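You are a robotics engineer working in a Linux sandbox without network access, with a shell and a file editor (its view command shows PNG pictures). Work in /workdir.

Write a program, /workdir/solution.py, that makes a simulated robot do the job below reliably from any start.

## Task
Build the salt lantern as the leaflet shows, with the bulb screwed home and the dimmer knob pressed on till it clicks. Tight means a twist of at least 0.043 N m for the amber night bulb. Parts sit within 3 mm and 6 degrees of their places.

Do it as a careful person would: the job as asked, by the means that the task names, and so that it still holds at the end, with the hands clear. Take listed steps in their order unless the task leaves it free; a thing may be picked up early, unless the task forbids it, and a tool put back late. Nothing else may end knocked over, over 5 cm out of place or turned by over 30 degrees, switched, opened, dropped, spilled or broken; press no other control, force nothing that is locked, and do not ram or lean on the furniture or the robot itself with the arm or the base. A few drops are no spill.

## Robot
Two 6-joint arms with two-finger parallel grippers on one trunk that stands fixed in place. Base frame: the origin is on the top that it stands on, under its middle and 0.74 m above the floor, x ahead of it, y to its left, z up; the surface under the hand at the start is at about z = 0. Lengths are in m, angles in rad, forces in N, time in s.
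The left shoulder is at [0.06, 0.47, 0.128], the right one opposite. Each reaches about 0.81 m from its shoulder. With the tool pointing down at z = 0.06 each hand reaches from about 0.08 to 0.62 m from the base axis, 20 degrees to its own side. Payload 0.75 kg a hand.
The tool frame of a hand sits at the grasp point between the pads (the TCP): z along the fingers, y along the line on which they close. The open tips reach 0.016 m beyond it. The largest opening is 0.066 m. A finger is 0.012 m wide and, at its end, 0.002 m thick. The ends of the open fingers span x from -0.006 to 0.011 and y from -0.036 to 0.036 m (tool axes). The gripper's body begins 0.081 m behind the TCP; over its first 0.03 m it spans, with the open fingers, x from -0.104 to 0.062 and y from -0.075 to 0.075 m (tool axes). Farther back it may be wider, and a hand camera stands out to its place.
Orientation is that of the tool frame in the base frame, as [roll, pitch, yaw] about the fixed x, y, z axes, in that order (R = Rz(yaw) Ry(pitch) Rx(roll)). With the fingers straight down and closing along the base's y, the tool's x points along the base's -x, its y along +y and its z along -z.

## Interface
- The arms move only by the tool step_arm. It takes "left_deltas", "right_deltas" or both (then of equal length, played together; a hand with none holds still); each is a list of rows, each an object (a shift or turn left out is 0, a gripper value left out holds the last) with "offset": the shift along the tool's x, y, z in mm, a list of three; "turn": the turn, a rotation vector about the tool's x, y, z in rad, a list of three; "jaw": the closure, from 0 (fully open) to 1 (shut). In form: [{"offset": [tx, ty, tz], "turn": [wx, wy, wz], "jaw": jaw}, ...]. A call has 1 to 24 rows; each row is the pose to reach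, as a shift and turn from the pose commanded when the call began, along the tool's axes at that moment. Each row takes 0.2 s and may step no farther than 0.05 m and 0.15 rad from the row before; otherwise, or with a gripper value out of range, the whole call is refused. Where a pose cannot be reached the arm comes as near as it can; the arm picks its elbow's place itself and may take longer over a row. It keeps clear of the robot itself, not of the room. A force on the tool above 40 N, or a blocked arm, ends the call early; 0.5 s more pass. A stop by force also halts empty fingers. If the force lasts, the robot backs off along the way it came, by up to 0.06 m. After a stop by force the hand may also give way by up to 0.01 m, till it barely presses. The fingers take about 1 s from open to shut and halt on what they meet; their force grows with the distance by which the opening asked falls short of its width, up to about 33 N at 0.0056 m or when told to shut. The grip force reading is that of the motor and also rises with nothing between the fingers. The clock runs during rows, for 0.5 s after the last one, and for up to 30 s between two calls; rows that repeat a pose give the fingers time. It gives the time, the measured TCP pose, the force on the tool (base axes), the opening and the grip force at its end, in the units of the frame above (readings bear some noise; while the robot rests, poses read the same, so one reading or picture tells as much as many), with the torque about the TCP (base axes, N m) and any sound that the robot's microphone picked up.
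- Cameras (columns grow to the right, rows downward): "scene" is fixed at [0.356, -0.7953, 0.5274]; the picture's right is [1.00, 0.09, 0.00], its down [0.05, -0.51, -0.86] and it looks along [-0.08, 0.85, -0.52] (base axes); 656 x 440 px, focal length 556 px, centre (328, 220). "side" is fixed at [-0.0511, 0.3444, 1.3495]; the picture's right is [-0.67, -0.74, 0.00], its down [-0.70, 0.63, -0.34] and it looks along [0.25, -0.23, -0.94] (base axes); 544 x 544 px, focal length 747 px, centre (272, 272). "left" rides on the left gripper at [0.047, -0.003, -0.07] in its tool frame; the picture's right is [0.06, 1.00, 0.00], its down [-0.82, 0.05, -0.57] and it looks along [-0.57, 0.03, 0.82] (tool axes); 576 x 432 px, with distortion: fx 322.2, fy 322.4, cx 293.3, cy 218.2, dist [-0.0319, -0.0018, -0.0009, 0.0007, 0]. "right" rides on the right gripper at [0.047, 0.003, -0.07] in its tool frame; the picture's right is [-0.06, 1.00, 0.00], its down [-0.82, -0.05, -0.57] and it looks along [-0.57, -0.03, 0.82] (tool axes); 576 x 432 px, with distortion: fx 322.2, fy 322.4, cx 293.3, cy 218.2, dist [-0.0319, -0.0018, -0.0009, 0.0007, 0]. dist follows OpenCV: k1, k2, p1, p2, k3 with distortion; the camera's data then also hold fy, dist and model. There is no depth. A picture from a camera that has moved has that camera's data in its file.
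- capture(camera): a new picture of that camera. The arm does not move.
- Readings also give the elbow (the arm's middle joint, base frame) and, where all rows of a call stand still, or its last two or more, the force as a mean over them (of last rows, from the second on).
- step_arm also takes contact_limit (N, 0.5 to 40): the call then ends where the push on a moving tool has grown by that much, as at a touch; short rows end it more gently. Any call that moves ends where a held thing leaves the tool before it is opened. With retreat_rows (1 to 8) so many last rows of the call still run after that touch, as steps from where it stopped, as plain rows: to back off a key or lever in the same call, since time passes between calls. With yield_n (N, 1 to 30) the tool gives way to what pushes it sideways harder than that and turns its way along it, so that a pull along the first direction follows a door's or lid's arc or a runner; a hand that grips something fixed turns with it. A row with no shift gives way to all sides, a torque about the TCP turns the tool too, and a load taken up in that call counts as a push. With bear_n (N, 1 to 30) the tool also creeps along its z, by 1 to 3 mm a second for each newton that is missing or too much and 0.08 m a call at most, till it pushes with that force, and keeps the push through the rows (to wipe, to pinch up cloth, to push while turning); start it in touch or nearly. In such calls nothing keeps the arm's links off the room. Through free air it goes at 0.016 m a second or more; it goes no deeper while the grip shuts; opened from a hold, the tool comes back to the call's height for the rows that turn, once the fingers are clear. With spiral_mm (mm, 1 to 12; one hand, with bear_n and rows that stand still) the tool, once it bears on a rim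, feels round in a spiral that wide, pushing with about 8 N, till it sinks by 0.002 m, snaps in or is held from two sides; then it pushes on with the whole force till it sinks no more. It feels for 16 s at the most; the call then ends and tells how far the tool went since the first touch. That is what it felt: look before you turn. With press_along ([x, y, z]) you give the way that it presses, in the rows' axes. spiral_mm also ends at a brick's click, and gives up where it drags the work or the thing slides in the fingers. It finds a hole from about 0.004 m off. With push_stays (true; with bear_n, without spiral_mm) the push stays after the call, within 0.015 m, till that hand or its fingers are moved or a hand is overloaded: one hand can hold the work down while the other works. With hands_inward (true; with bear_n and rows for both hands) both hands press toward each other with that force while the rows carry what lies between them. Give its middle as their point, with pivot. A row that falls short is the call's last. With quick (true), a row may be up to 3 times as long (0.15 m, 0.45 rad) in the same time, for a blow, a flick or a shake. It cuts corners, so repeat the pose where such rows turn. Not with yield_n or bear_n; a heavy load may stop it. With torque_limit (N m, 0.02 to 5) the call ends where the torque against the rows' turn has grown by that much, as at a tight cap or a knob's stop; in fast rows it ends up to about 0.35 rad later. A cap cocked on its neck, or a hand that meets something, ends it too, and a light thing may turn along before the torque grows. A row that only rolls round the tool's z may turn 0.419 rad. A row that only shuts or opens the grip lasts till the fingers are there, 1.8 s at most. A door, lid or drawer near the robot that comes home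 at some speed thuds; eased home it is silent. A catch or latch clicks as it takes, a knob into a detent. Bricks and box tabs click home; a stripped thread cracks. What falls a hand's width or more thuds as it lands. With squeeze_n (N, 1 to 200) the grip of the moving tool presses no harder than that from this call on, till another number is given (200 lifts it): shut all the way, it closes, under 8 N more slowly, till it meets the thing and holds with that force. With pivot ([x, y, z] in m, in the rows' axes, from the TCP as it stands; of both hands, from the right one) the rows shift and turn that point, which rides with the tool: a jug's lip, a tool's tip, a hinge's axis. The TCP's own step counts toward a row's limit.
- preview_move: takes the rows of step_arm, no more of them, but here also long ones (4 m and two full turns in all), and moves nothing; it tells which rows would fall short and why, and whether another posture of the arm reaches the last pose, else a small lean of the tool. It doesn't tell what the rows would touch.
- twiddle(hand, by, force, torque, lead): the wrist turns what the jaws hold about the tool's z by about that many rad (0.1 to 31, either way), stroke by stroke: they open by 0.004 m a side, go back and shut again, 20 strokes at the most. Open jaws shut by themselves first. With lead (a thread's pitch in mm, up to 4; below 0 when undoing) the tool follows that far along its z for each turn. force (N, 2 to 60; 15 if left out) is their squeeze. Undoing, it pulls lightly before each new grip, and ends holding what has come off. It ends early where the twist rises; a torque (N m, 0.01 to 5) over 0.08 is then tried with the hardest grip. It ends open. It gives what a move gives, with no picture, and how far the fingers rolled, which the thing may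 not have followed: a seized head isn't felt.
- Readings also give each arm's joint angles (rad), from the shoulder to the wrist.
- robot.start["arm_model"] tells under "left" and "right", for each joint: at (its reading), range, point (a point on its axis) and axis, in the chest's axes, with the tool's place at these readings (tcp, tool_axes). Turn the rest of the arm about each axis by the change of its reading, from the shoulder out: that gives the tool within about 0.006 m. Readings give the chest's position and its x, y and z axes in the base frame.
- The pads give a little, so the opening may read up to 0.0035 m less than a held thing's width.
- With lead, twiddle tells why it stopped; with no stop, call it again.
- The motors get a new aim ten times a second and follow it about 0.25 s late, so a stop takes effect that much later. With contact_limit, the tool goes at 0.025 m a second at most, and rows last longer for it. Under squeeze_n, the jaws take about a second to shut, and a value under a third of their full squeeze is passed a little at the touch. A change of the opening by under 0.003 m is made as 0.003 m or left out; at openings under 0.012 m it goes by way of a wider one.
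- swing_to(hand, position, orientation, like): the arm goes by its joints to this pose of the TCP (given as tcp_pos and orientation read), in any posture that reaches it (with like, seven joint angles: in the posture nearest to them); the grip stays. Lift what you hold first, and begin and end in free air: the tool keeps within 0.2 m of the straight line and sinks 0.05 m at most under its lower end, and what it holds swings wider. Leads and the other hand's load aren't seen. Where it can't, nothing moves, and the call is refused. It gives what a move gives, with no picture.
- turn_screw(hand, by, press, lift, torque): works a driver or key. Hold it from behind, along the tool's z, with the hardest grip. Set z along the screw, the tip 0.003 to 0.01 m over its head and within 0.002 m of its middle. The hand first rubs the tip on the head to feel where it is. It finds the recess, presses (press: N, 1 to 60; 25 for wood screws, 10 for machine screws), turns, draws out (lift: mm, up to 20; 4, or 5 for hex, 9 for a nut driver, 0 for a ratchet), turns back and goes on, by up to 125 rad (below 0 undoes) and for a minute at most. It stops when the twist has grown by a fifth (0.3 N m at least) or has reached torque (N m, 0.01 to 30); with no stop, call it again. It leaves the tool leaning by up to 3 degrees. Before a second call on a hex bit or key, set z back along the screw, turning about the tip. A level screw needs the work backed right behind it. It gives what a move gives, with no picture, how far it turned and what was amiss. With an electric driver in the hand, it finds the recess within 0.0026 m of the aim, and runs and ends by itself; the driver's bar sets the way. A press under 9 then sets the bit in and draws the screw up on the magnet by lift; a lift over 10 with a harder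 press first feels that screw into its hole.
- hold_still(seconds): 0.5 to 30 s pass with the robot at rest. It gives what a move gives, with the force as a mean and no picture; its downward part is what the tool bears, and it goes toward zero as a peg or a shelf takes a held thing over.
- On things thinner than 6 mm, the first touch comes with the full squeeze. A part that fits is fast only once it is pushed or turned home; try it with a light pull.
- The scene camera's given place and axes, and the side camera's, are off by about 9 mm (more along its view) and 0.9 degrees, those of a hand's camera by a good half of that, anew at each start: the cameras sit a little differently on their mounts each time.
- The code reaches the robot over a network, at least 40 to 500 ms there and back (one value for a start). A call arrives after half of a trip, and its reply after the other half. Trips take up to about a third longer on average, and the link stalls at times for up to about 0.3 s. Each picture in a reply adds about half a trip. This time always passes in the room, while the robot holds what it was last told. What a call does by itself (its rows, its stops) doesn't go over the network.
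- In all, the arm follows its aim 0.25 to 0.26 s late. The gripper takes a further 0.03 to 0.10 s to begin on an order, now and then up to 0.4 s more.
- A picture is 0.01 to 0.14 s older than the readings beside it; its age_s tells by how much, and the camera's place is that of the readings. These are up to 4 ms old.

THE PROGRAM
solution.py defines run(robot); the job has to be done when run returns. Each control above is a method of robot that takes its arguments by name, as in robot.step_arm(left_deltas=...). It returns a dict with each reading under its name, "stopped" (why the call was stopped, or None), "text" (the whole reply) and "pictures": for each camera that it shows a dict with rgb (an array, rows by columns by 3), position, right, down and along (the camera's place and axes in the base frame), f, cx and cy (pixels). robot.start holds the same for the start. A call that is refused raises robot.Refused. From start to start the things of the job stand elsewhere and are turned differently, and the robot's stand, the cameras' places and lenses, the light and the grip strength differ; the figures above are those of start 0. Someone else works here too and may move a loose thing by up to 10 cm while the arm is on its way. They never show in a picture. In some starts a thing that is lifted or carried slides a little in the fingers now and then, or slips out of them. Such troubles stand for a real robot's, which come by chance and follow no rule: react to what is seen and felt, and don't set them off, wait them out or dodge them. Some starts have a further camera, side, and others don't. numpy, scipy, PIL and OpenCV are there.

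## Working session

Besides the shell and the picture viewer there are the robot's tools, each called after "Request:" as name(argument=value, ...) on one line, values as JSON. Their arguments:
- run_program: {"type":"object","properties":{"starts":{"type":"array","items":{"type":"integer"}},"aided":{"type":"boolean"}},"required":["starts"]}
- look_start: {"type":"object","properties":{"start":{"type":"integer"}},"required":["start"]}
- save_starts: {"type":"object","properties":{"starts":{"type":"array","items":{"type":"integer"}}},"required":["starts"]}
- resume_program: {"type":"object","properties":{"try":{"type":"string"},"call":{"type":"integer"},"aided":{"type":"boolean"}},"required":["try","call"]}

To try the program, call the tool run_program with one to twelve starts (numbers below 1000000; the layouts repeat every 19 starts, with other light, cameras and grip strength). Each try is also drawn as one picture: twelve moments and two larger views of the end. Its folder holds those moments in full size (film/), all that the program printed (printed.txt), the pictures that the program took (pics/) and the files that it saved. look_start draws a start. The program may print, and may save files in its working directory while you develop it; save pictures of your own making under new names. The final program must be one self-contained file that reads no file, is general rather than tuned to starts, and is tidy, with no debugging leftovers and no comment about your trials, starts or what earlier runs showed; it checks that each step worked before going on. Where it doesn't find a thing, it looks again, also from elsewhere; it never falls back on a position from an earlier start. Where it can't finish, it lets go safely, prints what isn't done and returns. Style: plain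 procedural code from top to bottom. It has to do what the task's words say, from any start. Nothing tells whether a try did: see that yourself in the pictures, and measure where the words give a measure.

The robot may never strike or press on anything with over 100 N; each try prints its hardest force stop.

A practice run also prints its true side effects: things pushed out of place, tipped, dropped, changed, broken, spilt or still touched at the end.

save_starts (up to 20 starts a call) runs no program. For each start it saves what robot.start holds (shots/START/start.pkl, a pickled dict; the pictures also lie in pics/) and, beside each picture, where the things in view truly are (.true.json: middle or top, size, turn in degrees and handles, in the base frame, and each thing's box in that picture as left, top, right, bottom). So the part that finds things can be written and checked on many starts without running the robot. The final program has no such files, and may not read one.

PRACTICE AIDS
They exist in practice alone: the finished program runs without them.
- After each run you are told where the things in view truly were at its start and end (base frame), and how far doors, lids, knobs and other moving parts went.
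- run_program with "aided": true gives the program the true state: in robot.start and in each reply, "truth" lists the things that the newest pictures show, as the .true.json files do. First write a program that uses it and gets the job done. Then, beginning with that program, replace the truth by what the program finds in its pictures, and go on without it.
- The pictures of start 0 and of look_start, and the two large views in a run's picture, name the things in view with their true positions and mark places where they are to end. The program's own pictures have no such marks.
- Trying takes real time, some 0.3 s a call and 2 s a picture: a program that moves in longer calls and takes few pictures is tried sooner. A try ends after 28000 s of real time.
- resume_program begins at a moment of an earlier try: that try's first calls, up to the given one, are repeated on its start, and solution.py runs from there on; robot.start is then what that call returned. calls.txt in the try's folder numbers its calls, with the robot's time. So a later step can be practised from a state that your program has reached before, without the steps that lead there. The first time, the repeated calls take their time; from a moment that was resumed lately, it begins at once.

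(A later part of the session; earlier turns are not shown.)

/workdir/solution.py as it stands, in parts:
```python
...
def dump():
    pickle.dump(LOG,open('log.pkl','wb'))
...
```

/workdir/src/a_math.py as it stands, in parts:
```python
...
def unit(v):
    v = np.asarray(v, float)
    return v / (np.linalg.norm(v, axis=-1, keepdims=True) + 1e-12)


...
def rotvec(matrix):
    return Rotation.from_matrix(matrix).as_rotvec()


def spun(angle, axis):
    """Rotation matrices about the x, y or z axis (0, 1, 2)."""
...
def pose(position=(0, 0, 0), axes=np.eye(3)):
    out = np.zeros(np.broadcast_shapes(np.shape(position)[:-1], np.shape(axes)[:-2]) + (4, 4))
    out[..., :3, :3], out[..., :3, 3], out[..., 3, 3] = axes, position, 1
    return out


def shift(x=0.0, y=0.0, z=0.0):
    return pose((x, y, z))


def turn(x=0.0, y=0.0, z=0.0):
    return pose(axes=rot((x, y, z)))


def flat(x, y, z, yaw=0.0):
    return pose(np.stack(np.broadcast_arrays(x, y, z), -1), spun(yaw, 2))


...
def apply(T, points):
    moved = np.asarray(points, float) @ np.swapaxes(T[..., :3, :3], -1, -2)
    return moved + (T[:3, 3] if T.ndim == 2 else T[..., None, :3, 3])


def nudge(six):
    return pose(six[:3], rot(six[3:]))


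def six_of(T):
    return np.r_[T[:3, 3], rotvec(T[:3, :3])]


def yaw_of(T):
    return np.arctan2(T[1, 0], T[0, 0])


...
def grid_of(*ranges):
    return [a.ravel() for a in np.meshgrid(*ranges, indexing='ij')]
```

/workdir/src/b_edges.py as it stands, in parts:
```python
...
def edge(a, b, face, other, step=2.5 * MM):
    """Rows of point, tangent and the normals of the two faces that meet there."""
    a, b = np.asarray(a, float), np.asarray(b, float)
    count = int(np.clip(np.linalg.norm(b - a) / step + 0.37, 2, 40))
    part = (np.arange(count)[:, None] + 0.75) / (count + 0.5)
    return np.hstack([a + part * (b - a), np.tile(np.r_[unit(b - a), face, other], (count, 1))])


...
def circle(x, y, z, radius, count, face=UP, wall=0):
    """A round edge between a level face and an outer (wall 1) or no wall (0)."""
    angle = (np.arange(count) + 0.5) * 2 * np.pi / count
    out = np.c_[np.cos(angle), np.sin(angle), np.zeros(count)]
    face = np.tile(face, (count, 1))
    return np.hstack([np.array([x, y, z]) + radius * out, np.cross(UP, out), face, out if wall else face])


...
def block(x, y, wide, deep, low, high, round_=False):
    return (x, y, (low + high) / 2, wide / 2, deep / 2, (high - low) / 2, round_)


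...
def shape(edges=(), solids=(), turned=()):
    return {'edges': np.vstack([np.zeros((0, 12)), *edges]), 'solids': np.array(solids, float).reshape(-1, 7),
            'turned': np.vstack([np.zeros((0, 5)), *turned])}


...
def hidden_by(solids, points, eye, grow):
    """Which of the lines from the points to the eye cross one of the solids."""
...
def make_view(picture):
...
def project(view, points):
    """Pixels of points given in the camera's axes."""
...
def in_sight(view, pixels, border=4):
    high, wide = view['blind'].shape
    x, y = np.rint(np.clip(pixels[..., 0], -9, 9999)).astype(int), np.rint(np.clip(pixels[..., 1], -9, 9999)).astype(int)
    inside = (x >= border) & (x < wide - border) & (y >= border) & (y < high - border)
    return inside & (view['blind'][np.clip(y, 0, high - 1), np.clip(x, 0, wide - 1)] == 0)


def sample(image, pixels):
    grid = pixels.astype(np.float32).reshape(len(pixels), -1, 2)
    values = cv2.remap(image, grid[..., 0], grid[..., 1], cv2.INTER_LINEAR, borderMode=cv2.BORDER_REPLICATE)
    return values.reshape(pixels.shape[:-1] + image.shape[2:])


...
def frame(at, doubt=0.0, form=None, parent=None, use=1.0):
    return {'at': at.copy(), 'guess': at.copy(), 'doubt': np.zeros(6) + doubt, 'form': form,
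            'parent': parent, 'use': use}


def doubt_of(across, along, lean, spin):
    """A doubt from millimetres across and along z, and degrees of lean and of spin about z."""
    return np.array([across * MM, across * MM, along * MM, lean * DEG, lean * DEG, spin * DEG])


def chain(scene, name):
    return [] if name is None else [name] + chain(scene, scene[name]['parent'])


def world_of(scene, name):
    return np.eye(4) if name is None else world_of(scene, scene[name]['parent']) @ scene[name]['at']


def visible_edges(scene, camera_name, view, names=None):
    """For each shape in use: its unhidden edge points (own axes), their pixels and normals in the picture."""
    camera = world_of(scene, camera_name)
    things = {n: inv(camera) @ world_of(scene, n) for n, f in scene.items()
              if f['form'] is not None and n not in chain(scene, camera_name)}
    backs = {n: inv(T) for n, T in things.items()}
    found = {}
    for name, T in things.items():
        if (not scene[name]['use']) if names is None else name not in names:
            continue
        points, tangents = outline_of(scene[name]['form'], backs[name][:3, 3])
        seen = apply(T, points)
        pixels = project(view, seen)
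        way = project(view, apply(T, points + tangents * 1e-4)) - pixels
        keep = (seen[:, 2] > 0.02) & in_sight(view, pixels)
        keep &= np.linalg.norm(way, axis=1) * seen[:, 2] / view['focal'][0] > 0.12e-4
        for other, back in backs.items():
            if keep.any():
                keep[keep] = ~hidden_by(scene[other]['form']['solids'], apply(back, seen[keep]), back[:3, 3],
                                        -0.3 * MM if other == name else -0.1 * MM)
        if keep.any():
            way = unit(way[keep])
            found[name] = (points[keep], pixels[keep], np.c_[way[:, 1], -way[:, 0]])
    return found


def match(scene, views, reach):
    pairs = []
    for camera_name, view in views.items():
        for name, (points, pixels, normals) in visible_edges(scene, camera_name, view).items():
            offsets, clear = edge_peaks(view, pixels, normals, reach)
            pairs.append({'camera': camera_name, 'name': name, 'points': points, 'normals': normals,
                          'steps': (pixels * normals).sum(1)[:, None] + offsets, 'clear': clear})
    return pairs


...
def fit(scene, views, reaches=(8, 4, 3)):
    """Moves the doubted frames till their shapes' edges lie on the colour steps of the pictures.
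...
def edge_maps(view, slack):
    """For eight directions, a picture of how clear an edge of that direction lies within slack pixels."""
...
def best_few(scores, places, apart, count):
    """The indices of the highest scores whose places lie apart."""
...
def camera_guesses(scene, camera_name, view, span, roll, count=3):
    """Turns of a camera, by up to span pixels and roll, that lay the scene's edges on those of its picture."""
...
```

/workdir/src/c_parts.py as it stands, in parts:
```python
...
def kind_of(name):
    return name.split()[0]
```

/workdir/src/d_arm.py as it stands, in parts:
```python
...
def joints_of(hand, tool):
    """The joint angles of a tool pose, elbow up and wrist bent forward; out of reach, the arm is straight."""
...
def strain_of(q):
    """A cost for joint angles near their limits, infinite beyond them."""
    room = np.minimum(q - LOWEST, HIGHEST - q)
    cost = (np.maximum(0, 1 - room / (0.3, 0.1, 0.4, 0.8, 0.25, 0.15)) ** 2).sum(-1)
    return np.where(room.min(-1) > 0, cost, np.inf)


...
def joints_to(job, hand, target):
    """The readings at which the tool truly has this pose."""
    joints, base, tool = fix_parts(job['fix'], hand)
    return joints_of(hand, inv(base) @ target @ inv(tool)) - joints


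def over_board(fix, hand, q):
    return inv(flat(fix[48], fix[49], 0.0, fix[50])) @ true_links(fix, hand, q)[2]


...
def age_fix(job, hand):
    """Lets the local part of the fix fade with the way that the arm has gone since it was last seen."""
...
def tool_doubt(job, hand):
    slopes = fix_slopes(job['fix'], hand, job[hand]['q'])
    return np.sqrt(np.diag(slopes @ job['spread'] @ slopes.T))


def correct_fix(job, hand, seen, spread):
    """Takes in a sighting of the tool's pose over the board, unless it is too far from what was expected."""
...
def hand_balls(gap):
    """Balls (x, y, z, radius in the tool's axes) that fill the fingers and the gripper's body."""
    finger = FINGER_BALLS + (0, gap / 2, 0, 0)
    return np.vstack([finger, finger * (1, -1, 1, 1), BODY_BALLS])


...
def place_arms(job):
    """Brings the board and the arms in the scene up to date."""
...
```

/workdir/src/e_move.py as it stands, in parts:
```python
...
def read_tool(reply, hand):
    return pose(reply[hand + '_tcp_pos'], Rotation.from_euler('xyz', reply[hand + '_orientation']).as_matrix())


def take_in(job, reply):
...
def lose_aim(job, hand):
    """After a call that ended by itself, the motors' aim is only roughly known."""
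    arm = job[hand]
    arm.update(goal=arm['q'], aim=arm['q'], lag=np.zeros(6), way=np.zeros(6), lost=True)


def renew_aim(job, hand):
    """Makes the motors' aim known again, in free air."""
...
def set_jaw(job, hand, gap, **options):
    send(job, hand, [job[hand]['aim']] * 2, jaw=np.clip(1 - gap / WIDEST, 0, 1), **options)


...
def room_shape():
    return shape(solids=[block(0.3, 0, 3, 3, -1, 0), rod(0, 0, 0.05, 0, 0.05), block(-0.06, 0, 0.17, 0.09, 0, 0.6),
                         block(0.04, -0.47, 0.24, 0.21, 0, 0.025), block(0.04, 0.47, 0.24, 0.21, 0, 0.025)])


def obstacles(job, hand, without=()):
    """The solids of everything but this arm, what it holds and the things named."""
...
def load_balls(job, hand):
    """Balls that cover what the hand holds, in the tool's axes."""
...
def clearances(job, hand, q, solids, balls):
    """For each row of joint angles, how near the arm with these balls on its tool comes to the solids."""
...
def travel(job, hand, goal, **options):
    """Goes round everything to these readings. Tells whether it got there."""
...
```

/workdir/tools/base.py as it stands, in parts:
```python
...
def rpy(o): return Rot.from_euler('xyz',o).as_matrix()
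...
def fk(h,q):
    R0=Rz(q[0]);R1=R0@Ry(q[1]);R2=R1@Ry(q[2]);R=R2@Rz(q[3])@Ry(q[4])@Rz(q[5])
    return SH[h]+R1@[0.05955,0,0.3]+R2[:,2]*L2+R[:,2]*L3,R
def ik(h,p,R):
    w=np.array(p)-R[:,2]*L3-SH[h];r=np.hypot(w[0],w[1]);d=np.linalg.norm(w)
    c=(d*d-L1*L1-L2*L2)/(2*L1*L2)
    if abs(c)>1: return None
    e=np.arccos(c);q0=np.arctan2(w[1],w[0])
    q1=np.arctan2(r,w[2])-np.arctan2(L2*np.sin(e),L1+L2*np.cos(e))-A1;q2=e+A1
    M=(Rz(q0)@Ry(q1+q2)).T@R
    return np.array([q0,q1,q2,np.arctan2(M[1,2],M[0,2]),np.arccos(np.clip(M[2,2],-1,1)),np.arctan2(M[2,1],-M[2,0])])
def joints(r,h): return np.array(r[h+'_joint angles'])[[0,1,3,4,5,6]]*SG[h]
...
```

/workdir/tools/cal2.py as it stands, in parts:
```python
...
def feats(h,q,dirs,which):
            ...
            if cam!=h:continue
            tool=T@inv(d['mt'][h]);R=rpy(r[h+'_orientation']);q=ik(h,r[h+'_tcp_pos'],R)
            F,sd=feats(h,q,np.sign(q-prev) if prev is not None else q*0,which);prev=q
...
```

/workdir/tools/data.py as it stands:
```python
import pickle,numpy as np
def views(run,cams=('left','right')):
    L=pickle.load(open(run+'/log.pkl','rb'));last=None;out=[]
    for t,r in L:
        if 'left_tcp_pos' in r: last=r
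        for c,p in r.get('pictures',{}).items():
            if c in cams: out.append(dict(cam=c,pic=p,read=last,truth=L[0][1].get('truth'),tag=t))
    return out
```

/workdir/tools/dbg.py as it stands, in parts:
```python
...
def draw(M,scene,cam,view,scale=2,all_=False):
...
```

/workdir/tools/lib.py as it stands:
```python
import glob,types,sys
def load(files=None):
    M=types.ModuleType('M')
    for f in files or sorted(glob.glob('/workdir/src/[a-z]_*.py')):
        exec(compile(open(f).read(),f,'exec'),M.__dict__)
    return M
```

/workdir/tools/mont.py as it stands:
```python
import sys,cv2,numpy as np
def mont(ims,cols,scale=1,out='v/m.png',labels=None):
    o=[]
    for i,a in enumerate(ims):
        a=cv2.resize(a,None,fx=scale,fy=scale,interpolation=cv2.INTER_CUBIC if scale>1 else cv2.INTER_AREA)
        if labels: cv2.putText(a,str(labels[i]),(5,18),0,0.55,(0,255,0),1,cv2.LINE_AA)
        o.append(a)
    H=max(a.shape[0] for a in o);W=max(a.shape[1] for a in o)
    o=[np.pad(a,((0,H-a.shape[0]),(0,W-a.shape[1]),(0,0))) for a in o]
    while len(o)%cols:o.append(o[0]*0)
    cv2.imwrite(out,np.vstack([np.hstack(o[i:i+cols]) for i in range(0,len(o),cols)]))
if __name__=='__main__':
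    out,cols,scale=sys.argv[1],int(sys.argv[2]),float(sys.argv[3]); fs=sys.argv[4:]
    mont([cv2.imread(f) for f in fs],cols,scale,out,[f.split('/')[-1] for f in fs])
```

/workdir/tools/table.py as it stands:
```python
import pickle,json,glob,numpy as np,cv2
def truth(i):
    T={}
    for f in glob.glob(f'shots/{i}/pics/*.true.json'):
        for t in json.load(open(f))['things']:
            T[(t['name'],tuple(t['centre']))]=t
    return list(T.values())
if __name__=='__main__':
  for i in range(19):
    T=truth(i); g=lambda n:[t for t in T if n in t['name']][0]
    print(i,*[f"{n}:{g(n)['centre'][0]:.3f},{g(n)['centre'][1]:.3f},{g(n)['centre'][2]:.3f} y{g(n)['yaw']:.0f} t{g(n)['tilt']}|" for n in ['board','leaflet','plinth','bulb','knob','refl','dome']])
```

```bash
cd /workdir && python3 - <<'E'
s=open('/workdir/src/b_edges.py').read()
s=s.replace("in visible_edges(scene, camera_name, view).items():\n            offsets","in visible_edges(scene, camera_name, view).items():\n            offsets")
s=s.replace("def visible_edges(scene, camera_name, view, names=None):","def visible_edges(scene, camera_name, view):")
s=s.replace("        if (not scene[name]['use']) if names is None else name not in names:\n","        if not scene[name]['use'] or scene[name].get('only in', camera_name) != camera_name:\n")
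s+='''

def from_above(view, camera, z, xs, ys):
    """The picture laid on the level z."""
    x, y = np.meshgrid(xs, ys)
    seen = apply(inv(camera), np.stack([x, y, np.full_like(x, z)], -1))
    pixels = project(view, seen)
    return {'image': sample(view['image'], pixels), 'blind': np.uint8(~in_sight(view, pixels) | (seen[..., 2] < 0.05))}


def search(view, camera, marks, z, yaws, area, count, slack=3, cell=2 * MM):
    """The level poses at height z, within the area (x and y from, to), at which the marks (rows of edge point and
    tangent) lie best on the edges of the picture."""
    rim = int(np.hypot(marks[:, 0], marks[:, 1]).max() / cell) + 2
    xs, ys = (np.arange(low - rim * cell, high + rim * cell, cell) for low, high in (area[:2], area[2:]))
    levels = np.round(marks[:, 2], 3)
    maps = {level: edge_maps(from_above(view, camera, z + level, xs, ys), slack) for level in set(levels)}
    high, wide = len(ys) - 2 * rim, len(xs) - 2 * rim
    found = []
    for yaw in yaws:
        cells = np.rint(marks[:, :3] @ spun(yaw, 2).T / cell).astype(int) + rim
        bins = np.rint((np.arctan2(marks[:, 4], marks[:, 3]) + yaw + np.pi / 2) / (np.pi / 8)).astype(int) % 8
        total = np.zeros((high, wide), np.float32)
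        for (i, j, _), k, level in zip(cells, bins, levels):
            total += maps[level][k, j:j + high, i:i + wide]
        for _ in range(count):
            _, score, _, (i, j) = cv2.minMaxLoc(total)
            found.append((score, xs[i + rim], ys[j + rim], yaw))
            cv2.circle(total, (i, j), 6, -1e3, -1)
    score, x, y, yaw = np.array(found).T
    places = np.c_[x, y, 0.04 * np.cos(yaw), 0.04 * np.sin(yaw)]
    return [flat(x[i], y[i], z, yaw[i]) for i in best_few(score, places, 0.012, count)]
'''
open('/workdir/src/b_edges.py','w').write(s)
E
cat > src/f_see.py <<'E'
# ---------------------------------------------------------------- the hands' cameras

def finger_shape(side):
    """The edges of a finger that its own camera sees; y counts from the pad's face."""
    tip, near, far, inner, outer = MM * np.array([(7.42, 2.21, 16), (7.42, 0, 16), (-2.32, 0, 16), (-26.12, 6.61, -50),
                                                  (14.79, 17.69, -20)]) * (1, side, 1)
    face = unit((1, 0, -1))
    return shape([edge(tip, outer, face, face, 0.1 * MM), edge(near, far, face, face, 0.1 * MM)[6:36:3],
                  edge(far, inner, face, face, 0.1 * MM)])


def fit_mount(shots, given):
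    """Finds the camera's place on the hand from the outlines of the fingers in (view, gap) shots."""
    scene = {'mount': frame(given, doubt_of(3, 5.5, 0.4, 0.4))}
    for k, (_, gap) in enumerate(shots):
        scene[f'eye {k}'] = frame(np.eye(4), parent='mount')
        for side in (-1, 1):
            scene[f'finger {k} {side}'] = {**frame(shift(y=side * gap / 2), form=finger_shape(side)), 'only in': f'eye {k}'}
    views = {f'eye {k}': {**view, 'blind': np.zeros_like(view['blind'])} for k, (view, _) in enumerate(shots)}
    best = (0, given)
    offsets = np.column_stack(grid_of((0, -4, 4), (0, -4, 4), (0, -7, 7))) * MM
    for offset in offsets[np.argsort(np.linalg.norm(offsets, axis=1))]:
        scene['mount']['at'] = given @ pose(offset)
        fit(scene, views, (14, 6, 3))
        support = np.mean([f['support'] for f in scene.values() if f['form'] is not None])
        best = max(best, (support, scene['mount']['at']), key=lambda pair: pair[0])
        if support > 0.85:
            break
    return best


def mask_fingers(view, mount, gap):
    outline = MM * np.array([(-30.4, 7.8, -62), (-2.3, 0, 16), (7.4, 0, 16), (7.4, 2.2, 16), (14.8, 17.7, -20),
                             (17, 19, -21), (17, 75, -21)]) + (0, gap / 2, 0)
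    mask = np.zeros_like(view['blind'])
    for side in (-1, 1):
        pixels = project(view, apply(inv(mount), outline * (1, side, 1)))
        beyond = view['centre'][0] + 900 * side
        pixels = np.vstack([pixels, (beyond, pixels[-1, 1]), (beyond, 900), (pixels[0, 0], 900)])
        cv2.fillPoly(mask, [np.rint(pixels).astype(np.int32)], 1)
    view['blind'] = cv2.dilate(mask, np.ones((9, 9), np.uint8))
    return view


def take_view(job, hand):
    arm = job[hand]
    view = make_view(job['robot'].capture(camera=hand)['pictures'][hand])
    arm['q'] = joints_of(hand, view['given'] @ inv(arm['given mount']))
    arm['view'] = mask_fingers(view, arm['mount'], arm['gap'])
    return view


# ---------------------------------------------------------------- looking

def copy_of(scene):
    return {name: dict(f) for name, f in scene.items()}


def evidence(f):
    """How much speaks for a fitted frame: its edge points that found a step, less some of those that did not."""
    return f['count'] * (f['support'] - 0.35)


def locate_hand(job, hand, view):
    """Finds the hand's camera among the known things and corrects the fix by it."""
    age_fix(job, hand)
    place_arms(job)
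    eye, doubt = hand + ' eye', tool_doubt(job, hand)
    base = copy_of(job['scene'])
    for name, f in base.items():
        if chain(base, name)[-1] in HANDS or not f.get('landmark'):
            f.update(use=0, doubt=np.zeros(6))
    base[hand]['doubt'] = np.maximum(2 * doubt, doubt_of(3, 3, 1, 1))
    span = int(2.5 * view['focal'][0] * (doubt[3:5].max() + doubt[:2].max() / 0.25))
    guesses = [np.eye(4)]
    if span > 8:
        guesses = camera_guesses(base, eye, view, min(span, 48), min(3 * doubt[5], 7 * DEG), 5)
    tries = []
    for guess in guesses:
        scene = copy_of(base)
        scene[hand]['at'] = world_of(base, eye) @ guess @ inv(base[eye]['at'])
        fit(scene, {eye: view}, (12, 6, 3) if span > 8 else (7, 3))
        tries.append(scene)
        if scene[eye]['support'] > 0.8:
            break
    scene = max(tries, key=lambda s: evidence(s[eye]))
    if scene[eye]['support'] < 0.5 or scene[eye]['count'] < 40:
        return False
    return correct_fix(job, hand, inv(scene['board']['at']) @ scene[hand]['at'], scene[hand]['spread'])


def refit(job, views, reaches=(6, 3)):
    """Fits all things to these pictures. A thing that is in sight but not where it was is marked 'missing'."""
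    place_arms(job)
    scene = copy_of(job['scene'])
    for eye in views:
        scene[kind_of(eye)]['doubt'] = tool_doubt(job, kind_of(eye))
    fit(scene, views, reaches)
    for name, f in job['scene'].items():
        if f['use'] and f['form'] is not None:
            new = scene[name]
            f.update(count=new['count'], support=new['support'], spread=new['spread'])
            if new['count'] >= 12:
                f['missing'] = new['support'] < 0.45
                if f['doubt'].any() and not f['missing']:
                    f.update(at=new['at'], guess=new['at'],
                             doubt=np.where(f['doubt'] > 0, np.maximum(2 * np.sqrt(np.diag(new['spread'])), f['least']), 0))


def look(job, *hands):
    views = {hand + ' eye': take_view(job, hand) for hand in hands}
    job['located'] = all([locate_hand(job, hand, views[hand + ' eye']) for hand in hands])
    refit(job, views)
    return views


def put(job, name, at, doubt, parent='board', least=None, landmark=False):
    """Enters a thing in the scene. Its doubt never sinks under the least, since it may shift between pictures."""
    job['scene'][name] = {**frame(at, doubt, SHAPES[kind_of(name)], parent), 'landmark': landmark, 'missing': False,
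                          'least': np.zeros(6) + (doubt if least is None else least), 'count': 0, 'support': 0.0}


def share_seen(job, hand, camera, spots):
    """The share of the spots that this hand's camera would see from that pose."""
    view, scene = job[hand]['view'], job['scene']
    seen = apply(inv(camera), spots)
    keep = in_sight(view, project(view, seen), 15) & (seen[:, 2] > 0.03)
    for name, f in scene.items():
        if f['form'] is not None and keep.any() and kind_of(chain(scene, name)[-1]) != hand:
            back = inv(world_of(scene, name))
            keep[keep] = ~hidden_by(f['form']['solids'], apply(back, spots[keep]), apply(back, camera[:3, 3]), -MM)
    return keep.mean()


def go_to_look(job, hand, spots, distances, heights, bearings=None, avoid=()):
    """Takes the hand to where its camera sees most of the spots. Distances, heights (angles above the level) and
    bearings (of the line of sight) are listed best first; avoid lists camera places that were tried before."""
    spots = np.atleast_2d(spots)
    arm = job[hand]
    around = np.arange(-9, 9) * 20 * DEG
    far, high, bearing, roll = grid_of(distances, heights, around if bearings is None else bearings, around)
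    cost = sum(0.25 * np.argmax(values[:, None] == np.array(listed), 1) for values, listed in ((far, distances), (high, heights)))
    axes = spun(bearing, 2) @ spun(np.pi / 2 + high, 1) @ spun(roll, 2)
    cameras = pose(spots.mean(0) - far[:, None] * axes[:, :, 2], axes @ spun(-0.27, 0))
    q = joints_to(job, hand, cameras @ inv(arm['mount']))
    cost = cost + strain_of(q) + 0.12 * np.abs(q - arm['q']).sum(1)
    for place in avoid:
        cost += 3 * (np.linalg.norm(cameras[:, :3, 3] - place, axis=1) < 0.5 * far)
    solids, balls = obstacles(job, hand), np.vstack([hand_balls(arm['gap']), load_balls(job, hand)])
    good = []
    for i in np.argsort(cost)[:500]:
        if not np.isfinite(cost[i]) or (len(good) > 2 and cost[i] > sorted(good)[1][0]):
            break
        if clearances(job, hand, q[i], solids, balls)[0] > 0.02:
            good.append((cost[i] + 5 * (1 - share_seen(job, hand, cameras[i], spots)), i))
    return any(travel(job, hand, q[i]) for _, i in sorted(good)[:3])


# ---------------------------------------------------------------- finding the board and the plinth

def top_marks(form, highest=1.0, most=150):
    rows = form['edges']
    rows = rows[(rows[:, 8] > 0.9) & (rows[:, 2] <= highest)]
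    return rows[::len(rows) // most + 1]


def stock_board(job, at):
    job['fix'][48:] = at[0, 3], at[1, 3], yaw_of(at)
    put(job, 'board', at, 0.0, None, landmark=True)
    for k, place in enumerate(POSTS_AT):
        put(job, f'post {k}', shift(*place, MAT_TOP), doubt_of(1, 0, 0.15, 1.5), least=doubt_of(0.3, 0, 0.1, 0.5), landmark=True)
    for k, place in enumerate(TILES_AT):
        put(job, f'tile {k}', shift(*place, MAT_TOP), doubt_of(1, 0, 0.15, 0.7), least=doubt_of(0.3, 0, 0.1, 0.3), landmark=True)
    put(job, 'roof', shift(*ROOF_AT), doubt_of(1.5, 0, 0, 1), least=doubt_of(0.5, 0, 0, 0.3), landmark=True)


def find_board(job, hand, view):
    eye, tries = hand + ' eye', []
    camera = world_of(job['scene'], eye)
    for at in search(view, camera, top_marks(SHAPES['board'], most=400), 0.0, np.arange(-12, 13, 2) * DEG,
                     (0.2, 0.48, -0.22, 0.28), 6, 5):
        trial = {**job, 'scene': copy_of(job['scene']), 'fix': job['fix'].copy()}
        stock_board(trial, at)
        scene = trial['scene']
        scene[hand]['doubt'] = doubt_of(15, 15, 4, 4)
        uses = {name: f['use'] for name, f in scene.items()}
        for reaches, low_only in (((14, 8), True), ((12, 6, 3), False)):
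            for name, f in scene.items():
                f['use'] = uses[name] * (name == 'board' or not low_only)
            fit(scene, {eye: view}, reaches)
        tries.append(scene)
        if scene[eye]['support'] > 0.75 and scene[eye]['count'] > 300:
            break
    scene = max(tries, key=lambda s: evidence(s[eye]))
    if scene[eye]['support'] < 0.6 or scene[eye]['count'] < 200:
        return False
    job['scene'].pop('unknown', None)
    stock_board(job, scene['board']['at'])
    correct_fix(job, hand, inv(scene['board']['at']) @ scene[hand]['at'], scene[hand]['spread'])
    place_arms(job)
    return True


def try_poses(job, views, name, poses, doubt, reaches=(10, 5, 3)):
    """Fits one thing from each of these poses (in the world's axes). Gives the fitted frames, best first."""
    base = copy_of(job['scene'])
    for other, f in base.items():
        f.update(use=f['use'] * (name in chain(base, other)), doubt=np.zeros(6))
    parent = base[name]['parent'] if name in base else 'board'
    tries = []
    for at in poses:
        scene = {**copy_of(base), name: frame(inv(world_of(base, parent)) @ at, doubt, SHAPES[kind_of(name)], parent)}
        fit(scene, views, reaches)
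        tries.append(scene[name])
    return sorted(tries, key=evidence, reverse=True)


def find_plinth(job, hand, view):
    poses = search(view, world_of(job['scene'], hand + ' eye'), top_marks(SHAPES['plinth'], 0.01), MAT_TOP + PLINTH_HIGH,
                   np.arange(0, 360, 3) * DEG, (0.12, 0.52, -0.25, 0.32), 6)
    best = try_poses(job, {hand + ' eye': view}, 'plinth', poses, doubt_of(6, 0.3, 0.1, 4))[0]
    if best['support'] < 0.65 or best['count'] < 110:
        return False
    put(job, 'plinth', best['at'], doubt_of(1.2, 0.1, 0.05, 0.6), landmark=True)
    return True


def new_job(robot):
    job = {'robot': robot, 'dice': np.random.default_rng(0), 'fix': np.zeros(51),
           'spread': np.diag(np.r_[ARM_DOUBT, ARM_DOUBT, 0.1, 0.1, 0.2] ** 2),
           'scene': {'room': frame(np.eye(4), form=room_shape(), use=0),
                     'unknown': frame(np.eye(4), use=0, form=shape(solids=[block(0.3, 0, 0.6, 1.0, 0, 0.14),
                                                                           block(0.72, 0, 0.4, 0.9, 0, 0.27)]))}}
    for hand in HANDS:
        view = make_view(robot.start['pictures'][hand])
        mount = inv(read_tool(robot.start, hand)) @ view['given']
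        job[hand] = {'given mount': mount, 'mount': mount, 'view': view}
    take_in(job, robot.start)
    for hand in HANDS:
        job[hand]['seen at'] = job[hand]['q']
        lose_aim(job, hand)
    return job
E
cat > tools/dbg.py.new <<'E'
E
rm tools/dbg.py.new
cat > tools/t_board.py <<'E'
import sys;sys.path.insert(0,'tools')
import lib,pickle,time,types,numpy as np
from table import truth
from dbg import draw;from mont import mont
M=lib.load();globals().update({k:v for k,v in M.__dict__.items() if k[0]!='_'})
np.set_printoptions(precision=1,suppress=True,linewidth=190)
from data import views
V=views('runs/004_start2');E=np.array([six_of(inv(inv(read_tool(V[0]['read'],'right'))@make_view(V[0]['pic'])['given'])@inv(read_tool(v['read'],'right'))@make_view(v['pic'])['given']) for v in V if v['cam']=='right'])*1e3
print('mount scatter',E.std(0).round(2),V[0]['pic']['position'].tolist(),V[0]['pic']['right'].tolist())
ims=[]
for i in range(19):
  s=pickle.load(open(f'shots/{i}/start.pkl','rb'));T=truth(i)
  tb=[t for t in T if 'board' in t['name']][0];tp=[t for t in T if 'plinth' in t['name']][0]
  B=flat(*tb['centre'][:2],0,tb['yaw']*DEG+np.pi/2);P=inv(B)@flat(*tp['centre'][:2],.034,tp['yaw']*DEG)@shift(0,.018,0)
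  for h in HANDS:
    job=new_job(types.SimpleNamespace(start=s));t=time.time()
    v=job[h]['view'];sup,job[h]['mount']=fit_mount([(v,job[h]['gap'])],job[h]['mount']);t1=time.time()
    mask_fingers(v,job[h]['mount'],job[h]['gap']);del job['scene']['unknown'];place_arms(job)
    ok=find_board(job,h,v);t2=time.time()
    out=f"{i} {h} fk {np.abs(joints_of(h,read_tool(s,h))-np.array(s[h+'_joint angles'])[[0,1,3,4,5,6]]*([-1,1,1,-1,1,-1] if h=='left' else 1)).max():.3f} mount {sup:.2f} {t1-t:.1f}s board {ok} {t2-t1:.1f}s"
    if ok:
        refit(job,{h+' eye':v});b=job['scene']['board']
        out+=f" {b['support']:.2f} {(six_of(inv(B)@b['at'])*[1e3,1e3,1e3,57,57,57])[[0,1,5]]}"
        ok=find_plinth(job,h,v);out+=f' plinth {ok} {time.time()-t2:.1f}s'
        if ok: out+=f" {(six_of(inv(P)@job['scene']['plinth']['at'])*[1e3,1e3,1e3,57,57,57])[[0,1,5]]}"
    print(out,flush=True)
E
python3 tools/t_board.py
```

```text
mount scatter [0.4 0.4 0.5 0.9 0.7 0.8] [0.2813, -0.1255, 0.2964] [0.056, 0.9984, -0.0098]
0 right fk 0.001 mount 0.99 0.0s board True 0.4s 0.95 [0.5 4.4 0. ] plinth True 0.4s [ -0.1   0.3 -89.6]
0 left fk 0.002 mount 0.99 0.0s board False 0.8s
1 right fk 0.002 mount 0.96 0.0s board True 0.4s 0.96 [13.1 -1.3 -3.6] plinth True 0.4s [ 0.1 -0.2 -0.1]
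1 left fk 0.001 mount 0.98 0.0s board False 0.8s
2 right fk 0.001 mount 0.95 0.0s board True 0.4s 0.97 [11.1 -5.3 -0.2] plinth True 0.4s [ 0.6 -0.1 -0.8]
2 left fk 0.003 mount 0.98 0.0s board False 0.8s
3 right fk 0.002 mount 0.92 0.0s board True 0.4s 0.92 [-3.7 -6.   0.4] plinth True 0.4s [ -1.5  -0.5 -89.9]
3 left fk 0.002 mount 0.92 0.2s board False 0.9s
4 right fk 0.002 mount 1.00 0.0s board True 0.3s 0.96 [-16.7  -1.1   4.9] plinth False 0.4s
4 left fk 0.001 mount 0.99 0.0s board False 0.8s
5 right fk 0.001 mount 1.00 0.0s board True 0.4s 0.97 [ 5.3  6.6 -2.8] plinth True 0.4s [ 0.8  0.4 -0.3]
5 left fk 0.002 mount 0.92 0.0s board False 0.8s
6 right fk 0.002 mount 0.98 0.0s board True 0.4s 0.94 [13.5 -5.8 -2.5] plinth True 0.4s [-1.4  0.2  0.1]
6 left fk 0.002 mount 0.92 0.0s board False 0.8s
7 right fk 0.006 mount 0.95 0.0s board True 0.3s 0.97 [-12.3   1.1   3.3] plinth False 0.4s
7 left fk 0.001 mount 0.99 0.2s board True 0.7s 0.96 [-5.5 -1.3 -0.5] plinth False 0.4s
8 right fk 0.001 mount 0.99 0.0s board True 0.3s 0.97 [-7.9  0.7  1.1] plinth True 0.4s [-1.2 -0.4  0.3]
8 left fk 0.004 mount 0.98 0.0s board False 0.8s
9 right fk 0.001 mount 0.92 0.0s board True 0.4s 0.97 [ 7.4  1.2 -2. ] plinth True 0.4s [-0.7 -0.2 -0.2]
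9 left fk 0.001 mount 0.99 0.0s board False 0.8s
10 right fk 0.002 mount 0.95 0.0s board True 0.4s 0.98 [ 0.7  3.7 -2.8] plinth True 0.4s [-1.1  0.3  0. ]
10 left fk 0.002 mount 0.99 0.0s board False 0.9s
11 right fk 0.001 mount 0.97 0.0s board True 0.4s 0.98 [0.  2.8 0.3] plinth True 0.4s [-0.8  0.1  0. ]
11 left fk 0.001 mount 0.92 0.0s board True 0.5s 0.98 [-3.3 -6.8  0.5] plinth True 0.4s [0.9 0.3 0. ]
12 right fk 0.001 mount 0.99 0.0s board True 0.4s 0.95 [-8.5 -0.1  1.7] plinth True 0.4s [ -1.2   0.3 -89.6]
12 left fk 0.001 mount 0.98 0.0s board True 0.5s 0.96 [-5.5 -3.  -4.6] plinth True 0.4s [ 0.5  0.1 -0. ]
13 right fk 0.002 mount 0.91 0.0s board False 0.8s
13 left fk 0.001 mount 0.92 0.0s board True 0.5s 0.95 [ 1.  -8.3 -0. ] plinth True 0.4s [ 0.1 -0.2 -0.3]
14 right fk 0.002 mount 0.99 0.0s board True 0.4s 0.95 [ 7.   2.8 -1.7] plinth True 0.4s [-1.7  0.2  0.1]
14 left fk 0.003 mount 0.99 0.0s board False 0.9s
15 right fk 0.002 mount 0.99 0.0s board True 0.4s 0.96 [-13.1   8.5   2.9] plinth True 0.4s [ 0.6  1.1 -0.2]
15 left fk 0.002 mount 1.00 0.0s board True 0.4s 0.99 [ 5.5 -0.   1.4] plinth True 0.4s [-0.1 -0.6 -0.2]
16 right fk 0.002 mount 0.99 0.1s board True 0.4s 0.97 [-1.7  2.8  1.2] plinth True 0.4s [-0.8  0.2  0.4]
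16 left fk 0.027 mount 0.90 0.0s board False 0.9s
17 right fk 0.001 mount 0.99 0.0s board True 0.4s 0.97 [-1.8  1.3  1.4] plinth True 0.4s [-1.4  0.4 -0. ]
17 left fk 0.003 mount 0.90 0.0s board False 0.8s
18 right fk 0.001 mount 0.94 0.0s board True 0.4s 0.99 [-1.9 -1.7  0.3] plinth True 0.4s [ 0.5 -0.2  0.3]
18 left fk 0.001 mount 0.99 0.0s board True 0.5s 1.00 [10.9  2.2  2.6] plinth False 0.4s
```

```bash
cd /workdir && sed -e "s/for which in(.*/for which in('bt','fbt','fbtl'):/" -e "s/tool=T@inv(d\['mt'\]\[h\]);R=rpy(r\[h+'_orientation'\]);q=ik(h,r\[h+'_tcp_pos'\],R)/tool=T@inv(d['mt'][h]);m0=[inv(pose(o[1][h+'_tcp_pos'],rpy(o[1][h+'_orientation'])))@o[2] for o in d['obs'] if o[0]==h][0];G=given@inv(m0);r={h+'_tcp_pos':G[:3,3]};R=G[:3,:3];q=ik(h,G[:3,3],R)/" -e "/if which=='fbt'/d" tools/cal2.py > /tmp/cal3.py && python3 /tmp/cal3.py; python3 - <<'E'
import sys;sys.path.insert(0,'tools')
import lib,pickle,numpy as np
M=lib.load();globals().update({k:v for k,v in M.__dict__.items() if k[0]!='_'})
np.set_printoptions(precision=3,suppress=True,linewidth=190)
s=pickle.load(open('shots/16/start.pkl','rb'));print(s['left_joint angles'],joints_of('left',read_tool(s,'left')),s['left_tcp_pos'])
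for i in range(0,19,3):
    s=pickle.load(open(f'shots/{i}/start.pkl','rb'));print(s['right_tcp_pos'],s['left_tcp_pos'],six_of(inv(read_tool(s,'right'))@make_view(s['pictures']['right'])['given']),s['pictures']['right']['f'])
from data import views
V=views('runs/004_start2');m0=inv(read_tool(V[0]['read'],'right'))@make_view(V[0]['pic'])['given']
for v in V[:12]: print(six_of(inv(m0)@inv(read_tool(v['read'],'right'))@make_view(v['pic'])['given'])*1e3)
E
```

```text
bt [  0.32   0.33   0.34   0.08   0.09   0.06]
fbt [  0.32   0.32   0.32   0.07   0.09   0.06]
fbtl [  0.29   0.25   0.32   0.07   0.08   0.05]
[0.983, 0.846, 0.0, 0.223, 0.003, 2.086, 0.977] [-0.982  0.859  0.196 -0.003  2.099 -0.979] [0.3507, 0.0333, 0.2271]
[0.317, -0.1549, 0.2261] [0.3213, 0.1451, 0.247] [ 0.047  0.002 -0.069 -0.47  -0.499  1.575] 322.2
[0.3408, -0.0904, 0.2259] [0.2871, 0.2068, 0.306] [ 0.048  0.003 -0.069 -0.468 -0.498  1.573] 322.2
[0.3383, -0.0984, 0.2249] [0.3239, 0.1397, 0.2258] [ 0.047  0.004 -0.068 -0.47  -0.498  1.575] 322.2
[0.2728, -0.0942, 0.2803] [0.3222, 0.1421, 0.2265] [ 0.047  0.004 -0.069 -0.467 -0.498  1.573] 322.2
[0.332, -0.1195, 0.2255] [0.327, 0.1313, 0.2253] [ 0.047  0.002 -0.069 -0.469 -0.499  1.576] 322.2
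[0.3123, -0.1647, 0.2602] [0.342, 0.0851, 0.2507] [ 0.048  0.004 -0.069 -0.468 -0.5    1.574] 322.2
[0.2883, -0.0167, 0.2259] [0.3322, 0.2537, 0.2567] [ 0.048  0.003 -0.069 -0.468 -0.5    1.575] 322.2
[ 0.  0. -0.  0. -0. -0.]
[239.322  -6.348  -7.73    1.244  80.456 -78.425]
[ 0.704  0.542 -0.842  0.081  0.325 -1.451]
[0.913 0.799 0.274 1.718 1.008 0.095]
[-0.271  0.353 -1.061  1.365  0.18   0.045]
[ 0.826  0.886 -0.041  1.874 -0.636 -0.333]
[ 0.566  0.467 -0.113  0.818  0.585  0.343]
[ 0.325  0.422 -0.702  1.319  1.379 -0.762]
[ 0.436  0.335 -0.566  1.453  0.384  1.078]
[ 0.424  0.04  -0.361  0.359 -0.119 -1.305]
[ 0.443  0.835  0.671  2.334 -0.102 -0.417]
[ 0.585  1.084  0.622  2.416  1.258 -0.523]
```

```bash
cd /workdir && python3 - <<'E'
import re
s=open('tools/cal2.py').read()
head=s[:s.index('for which in')]
body='''
from base import joints
for wts in((1,0,0),(0,1,0),(0,0,1),(.5,.5,0),(.5,0,.5),(0,.5,.5),(1/3,1/3,1/3)):
  out=[]
  for d in D:
    for h in('right','left'):
        A=[];b=[];O=[o for o in d['obs'] if o[0]==h]
        ms=[inv(pose(o[1][h+'_tcp_pos'],rpy(o[1][h+'_orientation'])))@o[2] for o in O];m0=ms[2]@nudge(np.median([six_of(inv(ms[2])@m) for m in ms],0))
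        for cam,r,given,T,S,sup in O:
            tool=T@inv(d['mt'][h]);G=given@inv(m0)
            qs=np.array([ik(h,r[h+'_tcp_pos'],rpy(r[h+'_orientation'])),ik(h,G[:3,3],G[:3,:3]),joints(r,h)])
            if np.abs(qs-qs[0]).max()>.02: continue
            q=np.array(wts)@qs;p,R=fk(h,q)
            F,sd=feats(h,q,q*0,'fbtl')
            A.append(F);b.append(np.r_[tool[:3,3]-p,rotvec(tool[:3,:3]@R.T)])
        W=np.array([1/.0003]*3+[1/.002]*3);A=np.array(A)*W[:,None];b=np.array(b)*W
        def sol(k):
            a=A[k].reshape(-1,len(sd));return np.linalg.solve(a.T@a+np.diag(1/sd**2),a.T@b[k].ravel())
        n=len(A);e=np.array([(b[i]-A[i]@sol(np.arange(n)!=i))/W for i in range(n)])
        out.append(np.sqrt((e**2).mean(0))*[1e3,1e3,1e3,1e3,1e3,1e3])
  print(np.array(wts),np.mean(out,0),n)
'''
exec(head+body)
E
```

```text
[1 0 0] [  0.31   0.25   0.32   1.44   1.70   1.03] 23
[0 1 0] [  0.29   0.25   0.32   1.17   1.45   0.81] 23
[0 0 1] [  0.45   0.31   0.49   1.72   1.65   1.28] 23
[  0.50   0.50   0.00] [  0.28   0.23   0.30   1.25   1.53   0.85] 23
[  0.50   0.00   0.50] [  0.35   0.25   0.37   1.46   1.58   1.03] 23
[  0.00   0.50   0.50] [  0.34   0.25   0.35   1.34   1.47   0.98] 23
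[  0.33   0.33   0.33] [  0.31   0.24   0.32   1.31   1.50   0.92] 23
```

```bash
cd /workdir && df -h . | tail -1; ls runs/004_start0/pics | head -5; sed -n 1,6p runs/004_start0/calls.txt; mkdir -p dev; cat > tools/build.py <<'E'
import sys,glob
parts=[open(f).read().rstrip('\n') for f in sorted(glob.glob('/workdir/src/[a-z]_*.py'))]
if len(sys.argv)>1: parts+=[open(f'/workdir/dev/{n}.py').read() for n in ['harness']+sys.argv[1:]]
open('/workdir/solution.py','w').write('\n\n\n'.join(parts)+'\n')
compile(open('/workdir/solution.py').read(),'solution.py','exec')
E
cat > dev/harness.py <<'E'
import pickle,time,traceback,copy,os,sys
np.set_printoptions(precision=1,suppress=True,linewidth=200)
DEV={'n':0,'calls':[],'looks':[],'marks':{},'log':[],'t0':time.time()}
SIX=np.array([1e3,1e3,1e3,1/DEG,1/DEG,1/DEG])
def log(*a):
    DEV['log'].append(f"[{DEV['n']}] "+' '.join(f'{x:.2f}' if isinstance(x,(float,np.floating)) else str(x) for x in a))
def slim(job):
    j={k:v for k,v in job.items() if k not in('robot','reply')}
    for h in HANDS: j[h]={**j[h],'view':{k:v for k,v in j[h]['view'].items() if k in('focal','centre','dist')}}
    j['scene']={n:{**f,'form':'kit' if f['form'] is SHAPES.get(kind_of(n),0) else f['form']} for n,f in j['scene'].items()}
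    return pickle.dumps(j)
def unslim(b,robot=None):
    job=pickle.loads(b);job['robot']=robot
    for n,f in job['scene'].items():
        if isinstance(f['form'],str): f['form']=SHAPES[kind_of(n)]
    for h in HANDS:
        job[h]['view']['blind']=np.zeros((432,576),np.uint8);mask_fingers(job[h]['view'],job[h]['mount'],job[h]['gap'])
    return job
class Proxy:
    def __init__(s,r): s.r=r;s.start=r.start;s.Refused=r.Refused
    def __getattr__(s,name):
        def call(**kw):
            try: out=getattr(s.r,name)(**kw)
            except s.Refused as e: log('REFUSED',name,e);raise
            DEV['n']+=1
            keep={k:v for k,v in out.items() if k!='pictures'};keep['pictures']={c:{k:v for k,v in p.items() if k!='rgb'} for c,p in out.get('pictures',{}).items()}
            for c,p in out.get('pictures',{}).items(): keep['pictures'][c]['png']=cv2.imencode('.png',np.asarray(p['rgb']),[cv2.IMWRITE_PNG_COMPRESSION,1])[1]
            DEV['calls'].append((DEV['n'],name,kw,keep))
            if out.get('truth'): DEV['truth']=out['truth']
            if name!='capture':
                extra=[l for l in out['text'].split('\n') if not l.startswith(('time:','left_','right_','chest ','left joints allow','right joints allow')) and l.strip()]
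                if extra or out['stopped']: log('SAYS',name,out['stopped'],' | '.join(extra)[:400])
            return out
        return call
def mark(job,label):
    DEV['marks'][label]=(DEV['n'],slim(job));log('MARK',label,'cpu',time.process_time(),'wall',time.time()-DEV['t0'])
def resume(robot,run,label):
    n,b=pickle.load(open(f'/workdir/runs/{run}/marks.pkl','rb'))[label];job=unslim(b,robot);DEV['n']=n
    job['reply']=robot.start
    return job
_look=look
def look(job,*hands):
    before=slim(job);views=_look(job,*hands);DEV['looks'].append((DEV['n'],hands,before,slim(job)))
    log('look',hands,job['located'],' '.join(f"{n.replace(' ','')}:{f['support']:.2f}/{f['count']}" for n,f in job['scene'].items() if f.get('count',0)>=12 and(f['support']<0.8 or n in('board','plinth') or f['parent'] in HANDS)))
    return views
_correct=correct_fix
def correct_fix(job,hand,seen,spread):
    d=six_of(inv(over_board(job['fix'],hand,job[hand]['q']))@seen)*SIX;ok=_correct(job,hand,seen,spread)
    if not ok or DEV.get('verbose'): log('fix',hand,ok,d.round(2).tolist())
    return ok
_run=globals().get('run')
def run(robot):
    try: (globals().get('experiment') or _run)(Proxy(robot))
    except Exception: log(traceback.format_exc());print(traceback.format_exc()[-700:])
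    finally:
        log('END cpu',time.process_time())
        open('log.txt','w').write('\n'.join(DEV['log'])+'\n');pickle.dump(DEV['marks'],open('marks.pkl','wb'))
        pickle.dump({k:DEV[k] for k in('calls','looks')},open('log.pkl','wb'))
E
cat > tools/rr.py <<'E'
"""offline access to a harness run"""
import sys;sys.path.insert(0,'/workdir/tools')
import lib,glob,pickle,cv2,numpy as np
from mont import mont
import dbg
M=lib.load(sorted(glob.glob('/workdir/src/[a-z]_*.py'))+['/workdir/dev/harness.py']);globals().update({k:v for k,v in M.__dict__.items() if k[0]!='_'})
def load(run):
    return pickle.load(open(glob.glob(f'/workdir/runs/{run}*')[0]+'/log.pkl','rb'))
def picture(D,n):
    c=[c for c in D['calls'] if c[0]==n][0];(h,p),=c[3]['pictures'].items()
    return h,{**p,'rgb':cv2.imdecode(p['png'],1)}
def at_look(D,n,after=True):
    n,hands,a,b=[l for l in D['looks'] if l[0]>=n][0];job=unslim(b if after else a);views={}
    for k,h in enumerate(hands):
        h,p=picture(D,n-len(hands)+1+k);v=make_view(p);job[h]['view']=mask_fingers(v,job[h]['mount'],job[h]['gap']);views[h+' eye']=v
        job[h]['q']=joints_of(h,v['given']@inv(job[h]['given mount']))
    place_arms(job)
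    return job,views
def show(run,ns,cols=2,scale=1.3,crop=None,dots=True,out='v/a.png'):
    D=load(run);ims=[];lab=[]
    for n in ns or [l[0] for l in D['looks']]:
        job,views=at_look(D,n)
        for e,v in views.items():
            a=dbg.draw(M,job['scene'] if dots else {e:frame(np.eye(4))},e,v,scale)
            if crop: a=a[int(crop[1]*scale):int(crop[3]*scale),int(crop[0]*scale):int(crop[2]*scale)]
            ims.append(a);lab.append(f'{n} {e}')
    mont(ims,cols,1,out,lab)
if __name__=='__main__':
    import argparse;p=argparse.ArgumentParser();p.add_argument('run');p.add_argument('ns',type=int,nargs='*');p.add_argument('-c',type=int,default=2);p.add_argument('-s',type=float,default=1.2);p.add_argument('-x',type=int,nargs=4);p.add_argument('-n',action='store_true');a=p.parse_args()
    show(a.run,a.ns,a.c,a.s,a.x,not a.n)
E
python3 - <<'E'
s=open('/workdir/src/f_see.py').read()
s=s.replace('''    best = try_poses(job, {hand + ' eye': view}, 'plinth', poses, doubt_of(6, 0.3, 0.1, 4))[0]
    if best['support'] < 0.65 or best['count'] < 110:
        return False
''','''    views, doubt = {hand + ' eye': view}, doubt_of(6, 0.3, 0.1, 4)
    at = job['scene']['board']['at'] @ try_poses(job, views, 'plinth', poses, doubt)[0]['at']
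    best, second = try_poses(job, views, 'plinth', [at @ turn(z=k * np.pi / 2) for k in range(4)], doubt, (4, 3))[:2]
    if best['support'] < 0.65 or best['count'] < 110 or evidence(best) < evidence(second) + 15:
        return False
''')
s+='''

def park(job, hand):
    side = np.sign(SHOULDER[hand][1])
    return travel(job, hand, joints_of(hand, pose((0.27, 0.42 * side, 0.27), spun(170 * DEG, 1))))


def on_board(job, *points):
    return apply(job['scene']['board']['at'], np.array(points, float))


def calibrate_camera(job, hand):
    arm, shots = job[hand], []
    for gap in (0.024, WIDEST):
        set_jaw(job, hand, gap)
        shots.append((take_view(job, hand), arm['gap']))
    support, arm['mount'] = fit_mount(shots, arm['given mount'])
    mask_fingers(arm['view'], arm['mount'], arm['gap'])
    place_arms(job)
    return support > 0.75
'''
open('/workdir/src/f_see.py','w').write(s)
E
cat > dev/e1.py <<'E'
def experiment(robot):
    DEV['verbose']=1
    job=new_job(robot)
    for h in HANDS:
        renew_aim(job,h);log('lag',h,(job[h]['q']-job[h]['aim'])*1e3);log('mount',calibrate_camera(job,h),six_of(inv(job[h]['given mount'])@job[h]['mount'])*SIX)
    log('park',park(job,'left'))
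    u=job['scene'].pop('unknown');ok=find_board(job,'right',job['right']['view']);log('board',ok)
    tr={t['name'].split()[-1]:t for t in robot.start['truth']};b=tr['board'];B=flat(*b['centre'][:2],0,b['yaw']*DEG+np.pi/2)
    t=tr['leaflet'];put(job,'leaflet',inv(B)@flat(*t['centre'][:2],0,t['yaw']*DEG+np.pi/2)@shift(-.0965),doubt_of(3,0,0,1))
    for n in('knob','reflector','dome'):
        if n in tr: t=tr[n];put(job,n,inv(B)@shift(*t['centre'][:2],t['foot_top_z'][0]),0);job['scene'][n]['use']=0
    log('go',go_to_look(job,'right',on_board(job,(-.1,-.1,.03),(.1,-.1,.03),(-.1,.1,.03),(.1,.1,.03)),(.36,.32),(70*DEG,60*DEG)))
    v=look(job,'right')['right eye'];log('plinth',find_plinth(job,'right',v))
    log('go',go_to_look(job,'right',on_board(job,(-.25,-.4,.0),(.15,-.4,.0),(-.25,-.15,.0),(.15,-.15,.0)),(.42,.36),(75*DEG,65*DEG)))
    look(job,'right')
    for n in('knob','reflector','dome','bulb'):
        if n not in tr: continue
        p=apply(inv(B),tr[n]['centre'])
        for hs in((80,70),(35,40,45),(20,25,30)):
            ok=go_to_look(job,'right',on_board(job,p+(0,0,.012)),(.15,.17,.2),np.array(hs)*DEG);log('go',n,hs,ok,'lag',job['right']['lag']*1e3)
            if ok: look(job,'right')
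    park(job,'right')
    for hs in((70,60),(45,50),(35,30)):
        log('go',go_to_look(job,'left',on_board(job,(-.05,-.05,.035),(.05,.05,.035),(-.05,.05,.035),(.05,-.05,.035)),(.25,.3),np.array(hs)*DEG));look(job,'left')
    log('board',job['fix'][48:]*[1e3,1e3,57],six_of(B)*SIX)
E
python3 tools/build.py e1
```

```text
/dev/vda        252G  1.7G   80G   3% /
000_left.json
000_left.png
000_right.json
000_right.png
000_scene.json
1 2.0 s step_arm
2 3.1 s step_arm
3 4.9 s step_arm
4 5.1 s capture
5 7.2 s step_arm
6 7.4 s capture
```

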